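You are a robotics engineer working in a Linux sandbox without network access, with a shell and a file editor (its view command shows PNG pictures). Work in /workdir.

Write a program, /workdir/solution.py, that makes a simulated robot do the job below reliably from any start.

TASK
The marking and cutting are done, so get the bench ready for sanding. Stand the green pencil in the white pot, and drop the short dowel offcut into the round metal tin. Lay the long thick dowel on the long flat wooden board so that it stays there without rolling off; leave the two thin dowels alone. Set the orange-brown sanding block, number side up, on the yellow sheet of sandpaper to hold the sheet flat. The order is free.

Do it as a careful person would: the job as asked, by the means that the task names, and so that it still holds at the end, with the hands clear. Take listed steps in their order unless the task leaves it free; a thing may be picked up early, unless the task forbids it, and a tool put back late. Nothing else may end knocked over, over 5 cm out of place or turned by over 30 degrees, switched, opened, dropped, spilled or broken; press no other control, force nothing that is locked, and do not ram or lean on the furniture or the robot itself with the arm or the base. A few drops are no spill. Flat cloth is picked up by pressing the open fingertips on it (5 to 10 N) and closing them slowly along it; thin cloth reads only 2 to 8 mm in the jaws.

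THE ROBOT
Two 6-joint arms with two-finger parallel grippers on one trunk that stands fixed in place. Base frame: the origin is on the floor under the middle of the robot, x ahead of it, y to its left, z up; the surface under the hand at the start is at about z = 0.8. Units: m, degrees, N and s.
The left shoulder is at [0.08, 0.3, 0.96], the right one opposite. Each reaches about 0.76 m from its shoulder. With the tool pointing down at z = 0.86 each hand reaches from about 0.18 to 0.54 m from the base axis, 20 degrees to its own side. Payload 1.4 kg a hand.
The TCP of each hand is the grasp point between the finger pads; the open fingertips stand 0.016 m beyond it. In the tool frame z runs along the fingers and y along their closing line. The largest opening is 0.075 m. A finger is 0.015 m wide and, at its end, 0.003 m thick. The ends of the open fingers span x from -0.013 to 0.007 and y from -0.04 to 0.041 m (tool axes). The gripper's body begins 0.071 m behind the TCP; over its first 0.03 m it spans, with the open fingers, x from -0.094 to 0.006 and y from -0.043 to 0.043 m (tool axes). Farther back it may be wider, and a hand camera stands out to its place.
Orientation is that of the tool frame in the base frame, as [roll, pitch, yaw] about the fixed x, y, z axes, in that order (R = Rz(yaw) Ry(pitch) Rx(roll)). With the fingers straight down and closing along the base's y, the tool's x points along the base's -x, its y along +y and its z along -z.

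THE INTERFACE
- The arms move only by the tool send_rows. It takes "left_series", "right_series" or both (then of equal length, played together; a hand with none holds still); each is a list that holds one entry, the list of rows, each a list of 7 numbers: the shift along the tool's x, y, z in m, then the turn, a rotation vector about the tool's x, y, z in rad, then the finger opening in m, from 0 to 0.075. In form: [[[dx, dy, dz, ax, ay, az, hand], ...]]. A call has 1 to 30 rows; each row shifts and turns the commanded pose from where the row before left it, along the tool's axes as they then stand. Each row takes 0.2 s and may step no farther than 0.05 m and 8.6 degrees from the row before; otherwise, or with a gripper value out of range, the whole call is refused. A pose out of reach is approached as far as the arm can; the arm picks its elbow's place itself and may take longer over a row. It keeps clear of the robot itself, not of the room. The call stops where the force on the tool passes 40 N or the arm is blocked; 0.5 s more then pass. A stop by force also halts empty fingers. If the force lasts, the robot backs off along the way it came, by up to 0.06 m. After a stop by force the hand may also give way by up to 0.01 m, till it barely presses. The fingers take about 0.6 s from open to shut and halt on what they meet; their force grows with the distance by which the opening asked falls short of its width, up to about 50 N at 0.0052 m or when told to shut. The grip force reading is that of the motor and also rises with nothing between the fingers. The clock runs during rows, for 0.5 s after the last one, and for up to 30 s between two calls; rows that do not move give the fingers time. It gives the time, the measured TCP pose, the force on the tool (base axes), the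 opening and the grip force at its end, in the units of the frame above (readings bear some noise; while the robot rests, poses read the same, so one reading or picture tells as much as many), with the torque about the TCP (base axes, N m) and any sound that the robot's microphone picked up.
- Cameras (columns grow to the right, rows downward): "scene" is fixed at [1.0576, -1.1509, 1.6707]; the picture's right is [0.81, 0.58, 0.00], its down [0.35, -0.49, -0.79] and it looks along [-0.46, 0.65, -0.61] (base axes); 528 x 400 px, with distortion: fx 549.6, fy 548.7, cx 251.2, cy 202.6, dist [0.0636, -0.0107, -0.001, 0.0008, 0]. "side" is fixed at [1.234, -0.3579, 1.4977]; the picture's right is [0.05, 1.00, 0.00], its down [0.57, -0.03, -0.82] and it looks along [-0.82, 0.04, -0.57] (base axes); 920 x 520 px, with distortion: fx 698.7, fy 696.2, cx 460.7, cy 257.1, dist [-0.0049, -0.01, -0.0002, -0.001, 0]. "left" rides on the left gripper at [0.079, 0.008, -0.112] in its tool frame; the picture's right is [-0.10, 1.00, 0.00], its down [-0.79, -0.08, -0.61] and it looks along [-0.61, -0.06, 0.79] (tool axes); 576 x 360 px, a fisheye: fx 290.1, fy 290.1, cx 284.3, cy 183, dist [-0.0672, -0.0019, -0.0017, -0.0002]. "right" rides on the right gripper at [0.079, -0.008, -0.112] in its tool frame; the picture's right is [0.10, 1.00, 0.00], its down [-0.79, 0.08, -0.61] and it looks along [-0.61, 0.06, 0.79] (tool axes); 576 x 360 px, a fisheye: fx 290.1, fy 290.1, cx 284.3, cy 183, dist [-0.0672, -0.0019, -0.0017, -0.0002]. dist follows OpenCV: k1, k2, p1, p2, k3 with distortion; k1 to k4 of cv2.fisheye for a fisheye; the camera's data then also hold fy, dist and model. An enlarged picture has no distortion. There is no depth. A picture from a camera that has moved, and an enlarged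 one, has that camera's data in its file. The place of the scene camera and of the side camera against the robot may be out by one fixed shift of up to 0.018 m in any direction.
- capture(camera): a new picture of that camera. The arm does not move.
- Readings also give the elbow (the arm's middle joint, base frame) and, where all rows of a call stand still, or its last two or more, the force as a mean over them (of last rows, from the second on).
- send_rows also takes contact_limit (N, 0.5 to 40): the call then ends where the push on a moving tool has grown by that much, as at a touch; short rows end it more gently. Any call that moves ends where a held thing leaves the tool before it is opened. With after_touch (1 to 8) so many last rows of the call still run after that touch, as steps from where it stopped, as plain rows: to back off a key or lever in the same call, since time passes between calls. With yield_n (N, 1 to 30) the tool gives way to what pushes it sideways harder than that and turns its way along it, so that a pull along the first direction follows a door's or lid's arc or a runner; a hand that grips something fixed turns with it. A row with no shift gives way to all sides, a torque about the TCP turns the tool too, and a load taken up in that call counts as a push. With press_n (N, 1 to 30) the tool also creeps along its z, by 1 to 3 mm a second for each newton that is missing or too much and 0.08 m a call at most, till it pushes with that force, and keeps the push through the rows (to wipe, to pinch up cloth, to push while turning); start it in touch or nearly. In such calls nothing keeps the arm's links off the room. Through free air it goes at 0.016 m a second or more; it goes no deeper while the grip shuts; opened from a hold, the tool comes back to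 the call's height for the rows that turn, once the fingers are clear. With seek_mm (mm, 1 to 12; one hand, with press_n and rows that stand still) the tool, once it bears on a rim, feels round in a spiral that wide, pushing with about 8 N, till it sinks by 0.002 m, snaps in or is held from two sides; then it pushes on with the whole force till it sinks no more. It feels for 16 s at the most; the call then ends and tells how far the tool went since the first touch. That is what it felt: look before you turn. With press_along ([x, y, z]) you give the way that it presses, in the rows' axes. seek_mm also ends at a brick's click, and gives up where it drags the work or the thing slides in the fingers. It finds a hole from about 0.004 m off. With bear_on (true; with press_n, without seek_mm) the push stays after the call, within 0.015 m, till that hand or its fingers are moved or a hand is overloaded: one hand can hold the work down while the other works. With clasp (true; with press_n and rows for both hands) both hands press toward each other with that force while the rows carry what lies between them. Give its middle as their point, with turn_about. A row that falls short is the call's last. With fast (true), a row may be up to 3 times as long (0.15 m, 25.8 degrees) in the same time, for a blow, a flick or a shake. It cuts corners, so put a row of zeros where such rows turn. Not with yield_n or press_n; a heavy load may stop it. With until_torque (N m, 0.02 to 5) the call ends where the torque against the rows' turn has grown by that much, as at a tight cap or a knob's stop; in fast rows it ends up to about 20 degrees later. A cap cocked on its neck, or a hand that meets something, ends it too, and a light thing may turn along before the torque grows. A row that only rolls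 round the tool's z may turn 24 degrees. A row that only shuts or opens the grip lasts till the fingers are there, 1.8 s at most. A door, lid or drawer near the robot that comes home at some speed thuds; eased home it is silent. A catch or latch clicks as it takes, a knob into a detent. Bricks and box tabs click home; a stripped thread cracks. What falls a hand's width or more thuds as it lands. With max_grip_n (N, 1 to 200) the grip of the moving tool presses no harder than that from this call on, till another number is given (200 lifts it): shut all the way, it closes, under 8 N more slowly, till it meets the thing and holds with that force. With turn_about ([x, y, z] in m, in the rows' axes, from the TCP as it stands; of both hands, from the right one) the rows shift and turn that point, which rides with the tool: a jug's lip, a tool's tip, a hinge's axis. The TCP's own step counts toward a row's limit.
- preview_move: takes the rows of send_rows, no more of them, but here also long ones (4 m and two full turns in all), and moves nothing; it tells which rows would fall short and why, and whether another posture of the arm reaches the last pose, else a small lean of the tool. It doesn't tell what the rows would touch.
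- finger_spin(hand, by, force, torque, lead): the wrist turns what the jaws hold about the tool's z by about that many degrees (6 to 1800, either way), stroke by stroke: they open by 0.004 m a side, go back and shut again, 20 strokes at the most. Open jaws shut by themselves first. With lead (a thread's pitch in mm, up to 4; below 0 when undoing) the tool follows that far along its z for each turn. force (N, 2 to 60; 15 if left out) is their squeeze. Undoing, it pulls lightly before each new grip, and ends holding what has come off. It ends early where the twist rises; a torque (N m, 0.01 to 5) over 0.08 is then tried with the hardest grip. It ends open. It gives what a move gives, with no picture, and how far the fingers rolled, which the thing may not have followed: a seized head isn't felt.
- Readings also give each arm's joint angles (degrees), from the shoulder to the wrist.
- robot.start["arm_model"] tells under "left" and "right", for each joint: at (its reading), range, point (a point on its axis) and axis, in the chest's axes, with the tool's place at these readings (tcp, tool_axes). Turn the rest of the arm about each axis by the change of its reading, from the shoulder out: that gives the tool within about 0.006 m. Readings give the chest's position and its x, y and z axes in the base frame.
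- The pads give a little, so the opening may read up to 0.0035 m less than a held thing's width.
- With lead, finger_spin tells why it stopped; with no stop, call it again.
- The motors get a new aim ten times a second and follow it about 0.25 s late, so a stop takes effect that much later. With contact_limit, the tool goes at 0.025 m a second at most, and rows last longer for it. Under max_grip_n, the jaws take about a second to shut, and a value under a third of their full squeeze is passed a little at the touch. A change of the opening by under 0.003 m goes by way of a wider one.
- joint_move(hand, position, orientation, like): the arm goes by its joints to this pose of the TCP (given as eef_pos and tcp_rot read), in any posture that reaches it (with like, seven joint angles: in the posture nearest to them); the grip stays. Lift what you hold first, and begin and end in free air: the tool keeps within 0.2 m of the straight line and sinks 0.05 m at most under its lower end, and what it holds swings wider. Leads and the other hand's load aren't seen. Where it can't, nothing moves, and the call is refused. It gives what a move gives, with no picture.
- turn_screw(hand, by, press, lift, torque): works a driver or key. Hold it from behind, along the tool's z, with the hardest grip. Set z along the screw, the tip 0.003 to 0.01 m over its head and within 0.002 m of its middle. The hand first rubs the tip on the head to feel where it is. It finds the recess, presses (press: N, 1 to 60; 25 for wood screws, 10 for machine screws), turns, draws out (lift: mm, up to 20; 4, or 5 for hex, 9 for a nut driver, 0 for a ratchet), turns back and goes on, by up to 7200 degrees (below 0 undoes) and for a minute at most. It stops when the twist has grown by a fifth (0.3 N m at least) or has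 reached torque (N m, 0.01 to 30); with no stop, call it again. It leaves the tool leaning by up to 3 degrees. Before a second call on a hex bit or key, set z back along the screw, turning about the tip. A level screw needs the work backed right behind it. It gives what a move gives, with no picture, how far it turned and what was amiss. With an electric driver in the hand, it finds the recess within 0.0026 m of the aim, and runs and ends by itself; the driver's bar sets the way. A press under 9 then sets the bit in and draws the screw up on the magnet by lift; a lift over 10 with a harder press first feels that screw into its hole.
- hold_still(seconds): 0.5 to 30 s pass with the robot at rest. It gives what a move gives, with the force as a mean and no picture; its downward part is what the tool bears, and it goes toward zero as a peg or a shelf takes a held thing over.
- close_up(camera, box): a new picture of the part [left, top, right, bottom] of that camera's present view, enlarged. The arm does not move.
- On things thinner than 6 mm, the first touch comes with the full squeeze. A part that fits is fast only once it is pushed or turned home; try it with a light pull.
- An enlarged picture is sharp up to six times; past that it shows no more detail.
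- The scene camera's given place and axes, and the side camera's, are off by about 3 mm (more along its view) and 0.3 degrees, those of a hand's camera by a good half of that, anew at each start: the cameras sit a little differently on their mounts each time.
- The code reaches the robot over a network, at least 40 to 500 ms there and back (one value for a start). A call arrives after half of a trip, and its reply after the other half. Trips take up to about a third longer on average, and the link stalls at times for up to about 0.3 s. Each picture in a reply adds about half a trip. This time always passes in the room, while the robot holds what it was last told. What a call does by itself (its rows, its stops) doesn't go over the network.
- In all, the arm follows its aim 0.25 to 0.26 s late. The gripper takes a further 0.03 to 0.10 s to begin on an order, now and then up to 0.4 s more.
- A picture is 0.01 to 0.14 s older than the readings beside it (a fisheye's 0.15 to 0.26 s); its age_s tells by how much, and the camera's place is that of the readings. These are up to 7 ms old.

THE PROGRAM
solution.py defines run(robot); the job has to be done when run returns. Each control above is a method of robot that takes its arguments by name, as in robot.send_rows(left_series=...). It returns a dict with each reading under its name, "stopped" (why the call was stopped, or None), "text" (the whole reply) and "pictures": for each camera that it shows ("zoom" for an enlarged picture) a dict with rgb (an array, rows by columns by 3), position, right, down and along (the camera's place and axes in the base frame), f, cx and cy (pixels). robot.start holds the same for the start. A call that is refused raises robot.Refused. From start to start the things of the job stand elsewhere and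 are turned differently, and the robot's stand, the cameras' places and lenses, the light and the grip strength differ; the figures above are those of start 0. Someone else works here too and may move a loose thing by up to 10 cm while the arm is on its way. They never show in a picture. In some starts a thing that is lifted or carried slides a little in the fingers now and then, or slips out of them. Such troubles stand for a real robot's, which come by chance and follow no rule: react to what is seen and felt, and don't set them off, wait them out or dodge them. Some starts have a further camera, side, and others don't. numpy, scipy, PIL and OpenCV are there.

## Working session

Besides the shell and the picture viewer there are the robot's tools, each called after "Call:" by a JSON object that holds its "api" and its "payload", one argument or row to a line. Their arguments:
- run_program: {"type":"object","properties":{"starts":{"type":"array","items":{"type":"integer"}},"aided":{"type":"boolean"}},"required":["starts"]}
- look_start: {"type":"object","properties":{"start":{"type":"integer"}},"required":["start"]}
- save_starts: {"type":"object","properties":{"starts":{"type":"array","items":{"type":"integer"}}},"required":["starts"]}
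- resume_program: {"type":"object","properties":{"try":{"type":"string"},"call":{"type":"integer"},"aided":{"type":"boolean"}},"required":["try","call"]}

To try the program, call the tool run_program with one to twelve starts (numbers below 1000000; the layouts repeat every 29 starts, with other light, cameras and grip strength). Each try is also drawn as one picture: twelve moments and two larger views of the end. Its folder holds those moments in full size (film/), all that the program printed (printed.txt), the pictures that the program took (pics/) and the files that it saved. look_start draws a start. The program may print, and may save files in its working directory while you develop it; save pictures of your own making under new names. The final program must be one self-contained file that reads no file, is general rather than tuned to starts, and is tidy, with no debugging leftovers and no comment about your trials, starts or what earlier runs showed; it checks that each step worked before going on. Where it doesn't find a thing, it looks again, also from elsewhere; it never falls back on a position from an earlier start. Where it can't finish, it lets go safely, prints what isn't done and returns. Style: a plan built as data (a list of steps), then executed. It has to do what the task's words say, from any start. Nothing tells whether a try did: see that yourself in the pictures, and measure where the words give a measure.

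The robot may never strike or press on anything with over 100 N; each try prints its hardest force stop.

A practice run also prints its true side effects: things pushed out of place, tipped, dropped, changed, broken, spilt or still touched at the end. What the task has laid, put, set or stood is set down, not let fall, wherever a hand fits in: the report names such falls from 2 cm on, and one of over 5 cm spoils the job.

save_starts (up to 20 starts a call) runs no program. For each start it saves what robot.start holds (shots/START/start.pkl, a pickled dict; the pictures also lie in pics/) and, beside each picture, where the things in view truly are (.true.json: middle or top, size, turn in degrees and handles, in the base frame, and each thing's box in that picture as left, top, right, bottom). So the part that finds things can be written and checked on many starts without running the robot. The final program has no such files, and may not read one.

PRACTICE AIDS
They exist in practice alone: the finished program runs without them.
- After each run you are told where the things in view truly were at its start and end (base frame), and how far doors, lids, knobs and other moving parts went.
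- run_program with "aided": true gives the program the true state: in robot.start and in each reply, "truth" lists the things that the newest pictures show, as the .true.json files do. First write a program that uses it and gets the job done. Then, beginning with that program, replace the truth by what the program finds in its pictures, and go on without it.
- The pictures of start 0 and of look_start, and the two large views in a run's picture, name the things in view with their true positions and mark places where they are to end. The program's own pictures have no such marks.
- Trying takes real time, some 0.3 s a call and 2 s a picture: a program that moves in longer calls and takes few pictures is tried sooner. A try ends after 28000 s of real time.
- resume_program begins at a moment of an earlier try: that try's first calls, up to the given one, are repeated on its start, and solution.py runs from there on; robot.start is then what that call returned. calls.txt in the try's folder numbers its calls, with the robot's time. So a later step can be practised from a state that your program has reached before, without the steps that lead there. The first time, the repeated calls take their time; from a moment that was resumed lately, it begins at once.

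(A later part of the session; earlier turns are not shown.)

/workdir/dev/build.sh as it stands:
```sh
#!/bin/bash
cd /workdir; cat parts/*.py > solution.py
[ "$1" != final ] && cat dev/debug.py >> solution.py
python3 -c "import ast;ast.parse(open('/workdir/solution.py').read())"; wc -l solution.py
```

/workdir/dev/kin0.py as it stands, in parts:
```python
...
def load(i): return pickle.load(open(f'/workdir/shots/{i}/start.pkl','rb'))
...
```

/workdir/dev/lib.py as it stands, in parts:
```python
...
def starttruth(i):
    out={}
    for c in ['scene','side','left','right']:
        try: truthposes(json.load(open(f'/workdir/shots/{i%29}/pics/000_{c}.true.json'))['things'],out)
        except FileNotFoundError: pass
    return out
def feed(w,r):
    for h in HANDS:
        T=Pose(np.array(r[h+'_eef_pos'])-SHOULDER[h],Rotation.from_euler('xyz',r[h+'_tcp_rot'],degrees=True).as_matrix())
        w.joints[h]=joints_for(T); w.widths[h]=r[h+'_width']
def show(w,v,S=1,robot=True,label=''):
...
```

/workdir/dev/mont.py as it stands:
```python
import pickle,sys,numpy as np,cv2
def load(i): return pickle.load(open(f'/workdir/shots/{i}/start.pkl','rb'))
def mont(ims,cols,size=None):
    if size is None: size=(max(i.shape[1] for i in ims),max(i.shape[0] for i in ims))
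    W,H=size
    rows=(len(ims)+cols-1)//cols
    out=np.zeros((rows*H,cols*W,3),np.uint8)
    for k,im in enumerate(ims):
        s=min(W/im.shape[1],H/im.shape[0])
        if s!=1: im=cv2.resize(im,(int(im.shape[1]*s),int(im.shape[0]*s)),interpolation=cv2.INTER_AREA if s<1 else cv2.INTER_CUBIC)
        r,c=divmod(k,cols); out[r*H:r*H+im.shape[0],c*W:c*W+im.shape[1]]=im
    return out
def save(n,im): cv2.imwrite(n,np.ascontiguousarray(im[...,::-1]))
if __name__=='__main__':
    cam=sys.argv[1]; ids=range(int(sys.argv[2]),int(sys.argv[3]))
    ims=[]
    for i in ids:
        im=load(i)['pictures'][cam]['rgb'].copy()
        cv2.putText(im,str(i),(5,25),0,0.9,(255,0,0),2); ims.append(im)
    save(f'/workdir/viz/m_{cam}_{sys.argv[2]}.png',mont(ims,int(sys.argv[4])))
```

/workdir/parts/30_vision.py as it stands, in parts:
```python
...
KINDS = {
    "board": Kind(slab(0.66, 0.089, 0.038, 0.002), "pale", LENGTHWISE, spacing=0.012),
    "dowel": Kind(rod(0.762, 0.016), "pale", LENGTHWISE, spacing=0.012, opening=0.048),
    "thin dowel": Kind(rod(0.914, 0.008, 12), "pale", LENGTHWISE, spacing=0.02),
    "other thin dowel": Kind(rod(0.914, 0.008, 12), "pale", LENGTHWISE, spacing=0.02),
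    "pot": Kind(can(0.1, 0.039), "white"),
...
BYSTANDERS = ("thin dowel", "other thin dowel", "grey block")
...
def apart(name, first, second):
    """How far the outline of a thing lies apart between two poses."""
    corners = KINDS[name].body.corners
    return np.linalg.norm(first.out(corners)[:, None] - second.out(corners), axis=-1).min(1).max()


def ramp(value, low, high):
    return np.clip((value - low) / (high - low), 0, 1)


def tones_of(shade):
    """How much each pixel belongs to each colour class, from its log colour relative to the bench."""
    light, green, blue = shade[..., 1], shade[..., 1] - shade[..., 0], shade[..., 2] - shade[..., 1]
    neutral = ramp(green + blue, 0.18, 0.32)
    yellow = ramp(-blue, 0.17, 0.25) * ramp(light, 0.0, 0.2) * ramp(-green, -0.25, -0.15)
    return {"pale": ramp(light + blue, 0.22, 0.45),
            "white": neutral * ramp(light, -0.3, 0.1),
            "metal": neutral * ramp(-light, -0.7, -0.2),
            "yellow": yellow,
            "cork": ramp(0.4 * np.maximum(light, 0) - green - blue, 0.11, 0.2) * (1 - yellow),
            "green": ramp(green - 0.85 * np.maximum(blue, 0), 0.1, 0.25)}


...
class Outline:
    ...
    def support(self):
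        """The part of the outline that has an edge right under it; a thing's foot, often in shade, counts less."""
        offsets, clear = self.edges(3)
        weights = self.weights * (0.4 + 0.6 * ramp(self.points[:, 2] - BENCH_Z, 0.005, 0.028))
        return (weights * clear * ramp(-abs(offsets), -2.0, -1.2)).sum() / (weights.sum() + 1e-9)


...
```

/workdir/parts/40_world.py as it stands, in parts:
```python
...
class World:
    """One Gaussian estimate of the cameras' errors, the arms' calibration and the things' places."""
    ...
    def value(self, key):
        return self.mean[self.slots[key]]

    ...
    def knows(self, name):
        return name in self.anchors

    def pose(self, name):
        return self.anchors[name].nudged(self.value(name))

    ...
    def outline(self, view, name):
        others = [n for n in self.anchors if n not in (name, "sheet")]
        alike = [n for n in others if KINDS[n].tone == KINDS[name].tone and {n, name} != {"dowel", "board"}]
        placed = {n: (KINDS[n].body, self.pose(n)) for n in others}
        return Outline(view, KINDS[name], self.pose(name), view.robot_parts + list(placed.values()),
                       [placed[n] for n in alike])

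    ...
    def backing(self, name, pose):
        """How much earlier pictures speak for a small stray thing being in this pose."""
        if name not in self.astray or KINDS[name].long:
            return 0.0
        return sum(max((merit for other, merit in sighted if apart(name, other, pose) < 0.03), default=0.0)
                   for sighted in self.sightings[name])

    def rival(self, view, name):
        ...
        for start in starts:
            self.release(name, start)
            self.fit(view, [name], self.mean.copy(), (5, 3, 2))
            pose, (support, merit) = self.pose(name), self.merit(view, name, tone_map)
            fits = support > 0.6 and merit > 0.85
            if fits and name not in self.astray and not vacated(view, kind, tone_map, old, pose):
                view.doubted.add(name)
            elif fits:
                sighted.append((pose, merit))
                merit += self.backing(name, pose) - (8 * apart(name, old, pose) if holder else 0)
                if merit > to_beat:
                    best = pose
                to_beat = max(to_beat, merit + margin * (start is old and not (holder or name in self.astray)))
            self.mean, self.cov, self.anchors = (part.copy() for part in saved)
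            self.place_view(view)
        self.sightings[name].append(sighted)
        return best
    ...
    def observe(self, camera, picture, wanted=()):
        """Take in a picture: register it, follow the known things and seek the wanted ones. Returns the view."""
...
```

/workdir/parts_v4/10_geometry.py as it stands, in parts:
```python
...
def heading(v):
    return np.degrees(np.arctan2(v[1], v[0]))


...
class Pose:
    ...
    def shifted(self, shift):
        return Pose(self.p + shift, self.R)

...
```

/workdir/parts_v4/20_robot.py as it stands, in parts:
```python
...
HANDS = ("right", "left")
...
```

```bash
cd /workdir/dev; export OPENBLAS_NUM_THREADS=1; (python t_survey.py "016_start2*" > s1.txt &) ; python t_survey.py "016_start2*" side > s2.txt; sleep 20; cut -c1-170 s1.txt s2.txt; ./build.sh
```

```text
203 14s ok  [(178, -118), (217, 131)]
204 13s off [-1.2  4.3] pen 5 pot 2 off 0 tin 0 dow 1 boa 1 blo 2 she 1 [grey block MISSING]   [(176, -124), (215, 42)]
205 17s off [-10.    5.6] pen 4 pot 2 off 1 tin 1 dow 1 boa 2 blo 1 she 0 gre 646/8!!!   [(167, -125), (204, -435)]
206 12s ok  si:offcut:389 [(181, -117)]
207 14s off [-3.  12.7] pen 4 pot 1 off 0 tin 0 dow 0 boa 2 blo 1 she 0 gre 0 [other thin dowel MISSING]   [(175, -117)]
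208 13s ok  [(177, -105)]
209 15s ok  [(177, -115)]
210 11s off [-6.  -3.4] pen 6 pot 4 off 1 tin 1 dow 0 boa 1 blo 1 she 1 [grey block MISSING]   [(171, -132)]
211 12s ok  [(178, -130)]
212 11s off [0.8 1.2] pen 1 pot 3 off 0 tin 1 dow 0 boa 1 blo 1 she 1 gre 2 [other thin dowel MISSING]   [(178, -129)]
213 12s ok  [(165, -82)]
214 13s ok  [(167, -128)]
203 12s off [-0.1  9.6] pen 1 pot 1 off 0 tin 0 dow 0 boa 1 blo 1 she 1 gre 2 [other thin dowel MISSING]   [(178, -117)]
204 11s off [-0.9  3.6] pen 6 pot 1 off 1 tin 0 dow 1 boa 2 blo 3 she 1 [grey block MISSING]   [(177, 54), (220, 264)]
205 14s off [-9.1  4.8] pen 4 pot 2 off 2 tin 0 dow 1 boa 3 blo 3 she 1 [grey block MISSING]   [(169, -127), (205, -433)]
206 12s off [ 3.9 10.5] pen 4 pot 1 off 387!!! tin 0 dow 1 boa 1 blo 0 she 1 gre 0   [(181, -119)]
207 13s off [-2.1 13.4] pen 4 pot 1 off 1 tin 0 dow 1 boa 1 blo 1 she 0 gre 1 [other thin dowel MISSING]   [(176, -117)]
208 12s ok  [(178, -104)]
209 13s ok  [(177, -108)]
210 11s off [-6.1 -2.8] pen 6 pot 4 off 2 tin 1 dow 0 boa 1 blo 1 she 1 [grey block MISSING]   [(171, -131)]
211 12s off [ 1.3 -0.3] pen 5 pot 4 off 1 tin 0 dow 0 boa 0 blo 2 she 1 [grey block MISSING]   [(178, -130)]
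212 11s off [0.9 1.1] pen 4 pot 3 off 30!!! tin 1 dow 0 boa 0 blo 2 she 1 [grey block MISSING] [other thin dowel MISSING]   ri:offcut:29 [(178, -130)]
213 11s off [-12.2  -3. ] pen 6 pot 4 off 1 tin 1 dow 1 boa 1 blo 1 she 1 [grey block MISSING]   [(164, 98)]
214 11s ok  [(167, -129)]
1749 solution.py
```

```bash
cd /workdir/dev; export OPENBLAS_NUM_THREADS=1; cat > t_s2.py <<'E'
# verbose survey replay for one thing: python t_s2.py RUN thing [side]
from lib import *
name=sys.argv[2]; skip=sys.argv[3:]
_m=World.merit
def m(s,view,n,tm):
    o=_m(s,view,n,tm); P=s.pose(n)
    if n==name: print('   ',P.p*1e3,round(heading(P.R[:,0])),'up' if abs(P.R[2,2])>.5 else 'lying','support %.2f merit %.2f share %.2f'%(*o,s.outline(view,n).share),'backing %.2f'%s.backing(n,P))
    return o
World.merit=m
d=glob.glob(f'/workdir/runs/{sys.argv[1]}/log.pkl')[0]
L=pickle.load(open(d,'rb')); w=World(); n=0; i=int(d.split('start')[1].split('/')[0]); ims=[]; print(starttruth(i)[name].p*1e3)
for e in L:
    if e[0]!='look' and 'right_eef_pos' in e[2]: feed(w,e[2])
    if e[0]=='capture':
        n+=1; c=e[1]['camera']
        if n>7: break
        if c in skip: continue
        print(n,c)
        v=w.observe(c,e[2]['pictures'][c],[k for k in KINDS if (k in w.astray or KINDS[k].long) and (c not in HANDS or k not in BYSTANDERS)]); ims.append(show(w,v,robot=False,label=f'{i} {n} {c}'))
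        print('  ->',w.knows(name) and w.pose(name).p*1e3,name in w.astray,v.support.get(name))
save(f'/workdir/viz/a.png',mont(ims,3,(640,400)))
E
python t_s2.py 016_start212 offcut side; cp ../viz/a.png ../viz/b.png; python t_s2.py 016_start206 offcut side
```

```text
[ 636. -506.  815.]
1 scene
    [ 640.  -512.2  815. ] 2 up support 0.88 merit 1.37 share 1.00 backing 0.00
    [254.9 175.2 815. ] 78 lying support 0.44 merit 0.77 share 1.00 backing 0.00
    [265.2 137.4 815. ] 4 up support 0.43 merit 0.73 share 1.00 backing 0.00
    [ 735.4 -264.   815. ] 3 up support 0.32 merit 0.40 share 1.00 backing 0.00
  -> [ 640.  -505.7  815. ] True 0.8817717954750779
3 left
    [ 639.9 -505.7  815. ] 2 up support 0.00 merit 0.00 share 0.00 backing 1.37
    [ 639.9 -505.7  815. ] 2 up support 0.00 merit 0.00 share 0.00 backing 1.37
    [670.8 376.  815. ] 4 up support 0.53 merit 1.08 share 1.00 backing 0.00
    [662.6 294.3 815. ] -3 up support 0.39 merit 0.89 share 1.00 backing 0.00
    [763.6  78.3 815. ] -3 up support 0.16 merit 0.52 share 0.68 backing 0.00
    [840.   52.4 815. ] 3 up support 0.37 merit 0.79 share 0.90 backing 0.00
  -> [ 639.9 -505.7  815. ] True 0.0
4 left
    [ 639.9 -505.7  815. ] 2 up support 0.00 merit 0.00 share 0.00 backing 1.37
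    [ 639.9 -505.7  815. ] 2 up support 0.00 merit 0.00 share 0.00 backing 1.37
    [770.7 -32.  815. ] 2 up support 0.13 merit 0.48 share 0.91 backing 0.00
    [720. 241. 815.] 1 up support 0.00 merit 0.32 share 0.92 backing 0.00
    [913. 226. 815.] 1 up support 0.29 merit 0.55 share 0.90 backing 0.00
  -> [ 639.9 -505.6  815. ] True 0.0
5 right
    [ 638.3 -504.4  815. ] 2 up support 0.00 merit 0.00 share 0.00 backing 1.37
    [ 638.3 -504.4  815. ] 2 up support 0.00 merit 0.00 share 0.00 backing 1.37
    [ 771.7 -406.4  815. ] -3 up support 0.14 merit 0.58 share 0.82 backing 0.00
    [ 761.3 -160.1  815. ] -1 up support 0.16 merit 0.40 share 0.77 backing 0.00
    [ 770.7 -381.5  815. ] 3 up support 0.12 merit 0.30 share 1.00 backing 0.00
    [ 794.8 -348.7  815. ] 4 up support 0.32 merit 0.59 share 1.00 backing 0.00
  -> [ 638.3 -504.4  815. ] True 0.0
6 right
    [ 637.3 -504.9  815. ] 2 up support 0.61 merit 0.77 share 1.00 backing 1.37
    [ 637.  -504.8  815. ] 2 up support 0.60 merit 0.76 share 1.00 backing 1.37
    [ 764.2 -310.7  815. ] 0 up support 0.20 merit 0.54 share 0.68 backing 0.00
    [ 751.7 -451.3  815. ] -4 up support 0.17 merit 0.16 share 0.65 backing 0.00
    [ 665.8 -513.3  815. ] -1 up support 0.69 merit 1.00 share 0.61 backing 1.37
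    [ 754.  -278.8  815. ] 4 up support 0.03 merit 0.16 share 1.00 backing 0.00
  -> [ 666.1 -513.1  815. ] False 0.6895557667844026
7 right
  -> [ 665.8 -512.8  815. ] False 0.0
[ 590. -559.  815.]
1 scene
    [ 313.  -819.9  815. ] 2 up support 0.67 merit 1.33 share 1.00 backing 0.00
    [ 314.3 -822.3  815. ] 4 up support 0.64 merit 1.29 share 1.00 backing 0.00
    [413.  475.4 815. ] -2 up support 0.60 merit 1.20 share 1.00 backing 0.00
    [ 598.5 -548.4  815. ] 4 up support 0.90 merit 1.28 share 1.00 backing 0.00
  -> [ 314.9 -817.3  815. ] True 0.6708137170176134
3 left
    [ 314.2 -817.   815. ] 2 up support 0.00 merit 0.00 share 0.00 backing 1.33
    [ 314.2 -817.   815. ] 2 up support 0.00 merit 0.00 share 0.00 backing 1.33
    [739.6 111.5 815. ] -85 lying support 0.18 merit 0.45 share 0.50 backing 0.00
    [841.7  76.  815. ] -1 up support 0.29 merit 0.67 share 1.00 backing 0.00
    [831.5  34.7 815. ] -144 lying support 0.33 merit 0.66 share 1.00 backing 0.00
    [746. 276. 815.] 1 up support 0.00 merit 0.35 share 0.69 backing 0.00
  -> [ 314.2 -817.   815. ] True 0.0
4 left
    [ 314.3 -816.5  815. ] 2 up support 0.00 merit 0.00 share 0.00 backing 1.33
    [ 314.3 -816.5  815. ] 2 up support 0.00 merit 0.00 share 0.00 backing 1.33
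    [772.5  -4.1 815. ] 4 up support 0.11 merit 0.49 share 1.00 backing 0.00
    [915.4 245.5 815. ] 3 up support 0.32 merit 0.61 share 0.86 backing 0.00
    [915.4 102.1 815. ] -4 up support 0.35 merit 0.60 share 1.00 backing 0.00
    [913.4  57.5 815. ] -4 up support 0.35 merit 0.60 share 1.00 backing 0.00
  -> [ 314.3 -816.5  815. ] True 0.0
5 right
    [ 315.2 -816.9  815. ] 2 up support 0.00 merit 0.00 share 0.00 backing 1.33
    [ 315.2 -816.9  815. ] 2 up support 0.00 merit 0.00 share 0.00 backing 1.33
    [ 764.6 -152.5  815. ] 2 up support 0.15 merit 0.50 share 0.80 backing 0.00
    [ 763.6 -397.2  815. ] 3 up support 0.11 merit 0.46 share 1.00 backing 0.00
    [ 594.  -263.5  815. ] 2 up support 0.03 merit 0.19 share 1.00 backing 0.00
    [ 762.6 -259.3  815. ] -4 up support 0.08 merit 0.02 share 1.00 backing 0.00
  -> [ 315.2 -816.9  815. ] True 0.0
6 right
    [ 314.9 -817.7  815. ] 2 up support 0.00 merit -0.04 share 0.29 backing 1.33
    [ 314.9 -817.7  815. ] 2 up support 0.00 merit -0.04 share 0.29 backing 1.33
    [ 762.8 -326.8  815. ] -1 up support 0.09 merit 0.55 share 0.82 backing 0.00
    [ 770.1 -456.4  815. ] 1 up support 0.17 merit 0.55 share 0.65 backing 0.00
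    [ 612.5 -556.2  815. ] -103 lying support 0.23 merit 0.50 share 1.00 backing 1.28
    [ 769.  -618.2  815. ] 4 up support 0.11 merit 0.34 share 1.00 backing 0.00
  -> [ 314.9 -817.6  815. ] True 0.0
7 right
    [ 314.9 -817.2  815. ] 2 up support 0.00 merit 0.00 share 0.00 backing 1.33
    [ 314.9 -817.2  815. ] 2 up support 0.00 merit 0.00 share 0.00 backing 1.33
    [276.6  46.6 815. ] 5 lying support 0.37 merit 0.84 share 1.00 backing 0.00
    [ 772.6 -159.9  815. ] -4 up support 0.13 merit 0.52 share 0.85 backing 0.00
    [ 771.7 -415.1  815. ] 2 up support 0.10 merit 0.32 share 1.00 backing 0.00
    [ 772.3 -252.4  815. ] 4 up support 0.10 merit 0.29 share 1.00 backing 0.00
  -> [ 314.9 -817.2  815. ] True 0.0
```

View /workdir/viz/a.png

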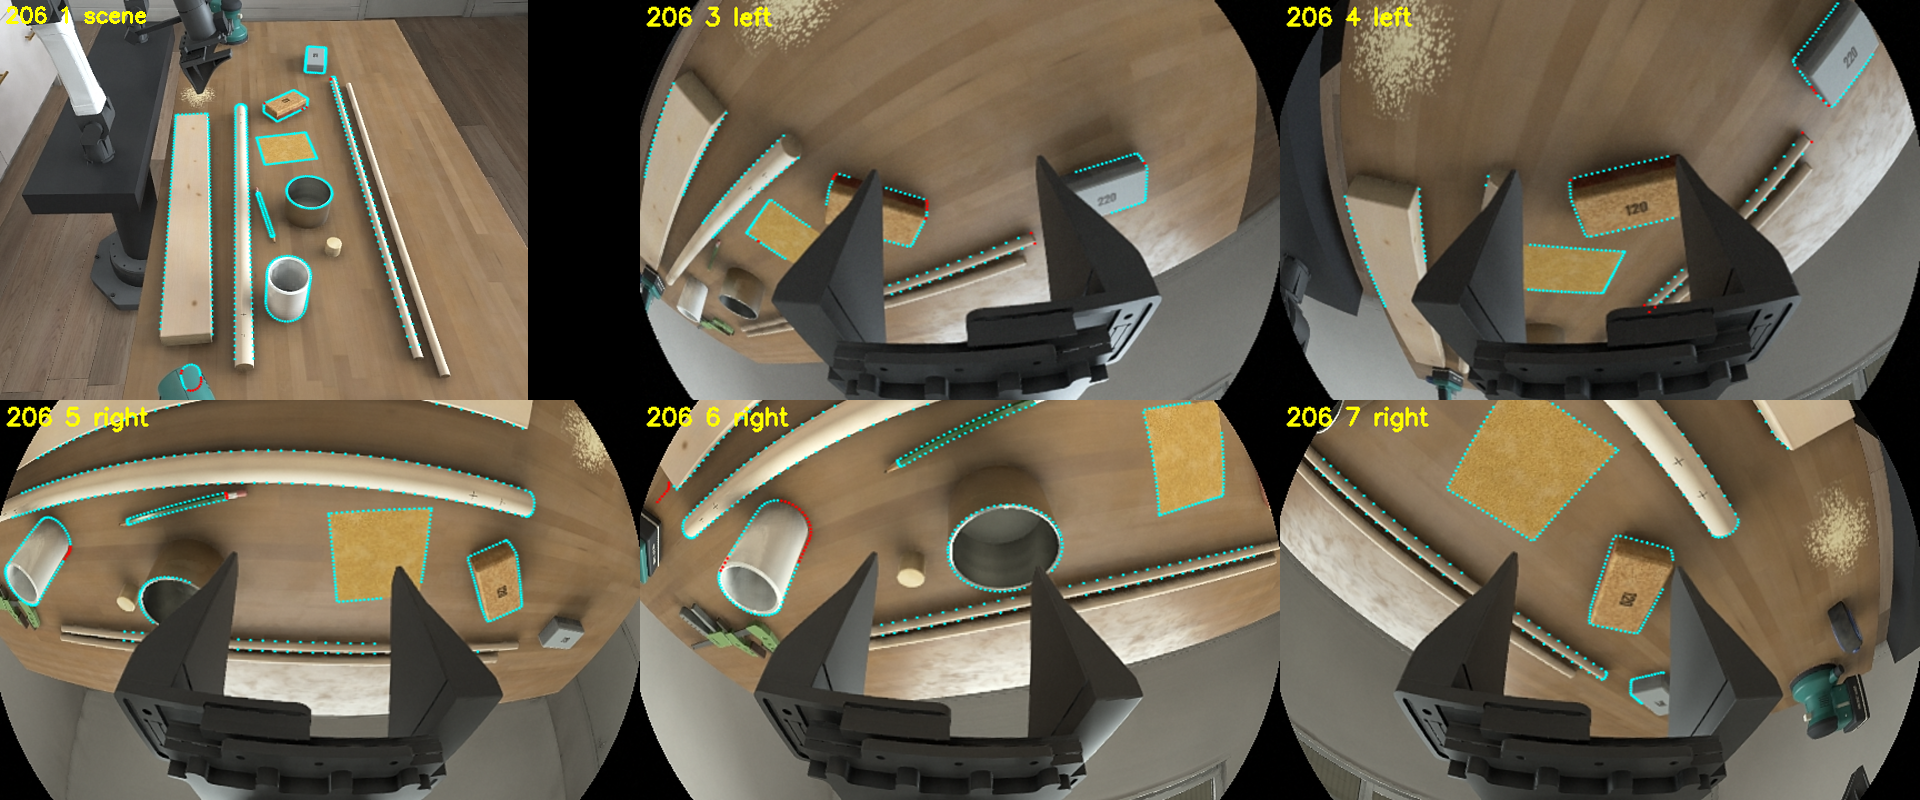

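```bash
cd /workdir; cat > dev/ed.py <<'E'
def sub(f,a,b):
    f='/workdir/'+f; s=open(f).read(); assert s.count(a)==1,(f,a,s.count(a)); open(f,'w').write(s.replace(a,b))
G,R,V,W,P,RG,J=('parts/'+x+'.py' for x in '10_geometry 20_robot 30_vision 40_world 50_planning 60_rig 70_job'.split())
E
cd dev; python - <<'E'
from ed import *
sub(V,'''"pale": ramp(light + blue, 0.22, 0.45),''','''"pale": ramp(light + blue, 0.22, 0.45) * ramp(-green, -0.6, -0.45),''')
sub(W,'''        return sum(max((merit for other, merit in sighted if apart(name, other, pose) < 0.03), default=0.0)
''','''        pose = pose.shifted(-self.value("shift"))
        return sum(max((merit for other, merit in sighted if apart(name, other, pose) < 0.018), default=0.0)
''')
sub(W,'''sighted.append((pose, merit))''','''sighted.append((pose.shifted(-self.value("shift")), merit))''')
E
ls ../runs | cut -c1-3 | uniq -c | paste -s; export OPENBLAS_NUM_THREADS=1; (python t_survey.py "01[0-5]_start*" side > s1.txt &) ; python t_survey.py "01[6-8]_start2*" side > s2.txt; sleep 45; cat s1.txt s2.txt | sed 's/\[grey block MISSING\]//; s/\[other thin dowel MISSING\]//' | cut -c1-130 | grep -v " ok  \[" | grep '!!!\|MISS\|:' ; wc -l s1.txt s2.txt; pgrep -f t_survey
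```

```text
      1 003	      4 004	      1 005	      4 006	      8 007	      1 008	      1 009	      6 010	      1 011	      2 012	      3 013	      1 014	      2 015	     12 016	      3 017	      6 018
206 11s off [ 4.4 10.7] pen 4 pot 0 off 1 tin 0 dow 1 boa 1 blo 10!!! she 1 gre 0   [(182, -120)]
  14 s1.txt
  19 s2.txt
  33 total
```

```bash
cd /workdir/dev; ./build.sh
```

```text
1750 solution.py
```

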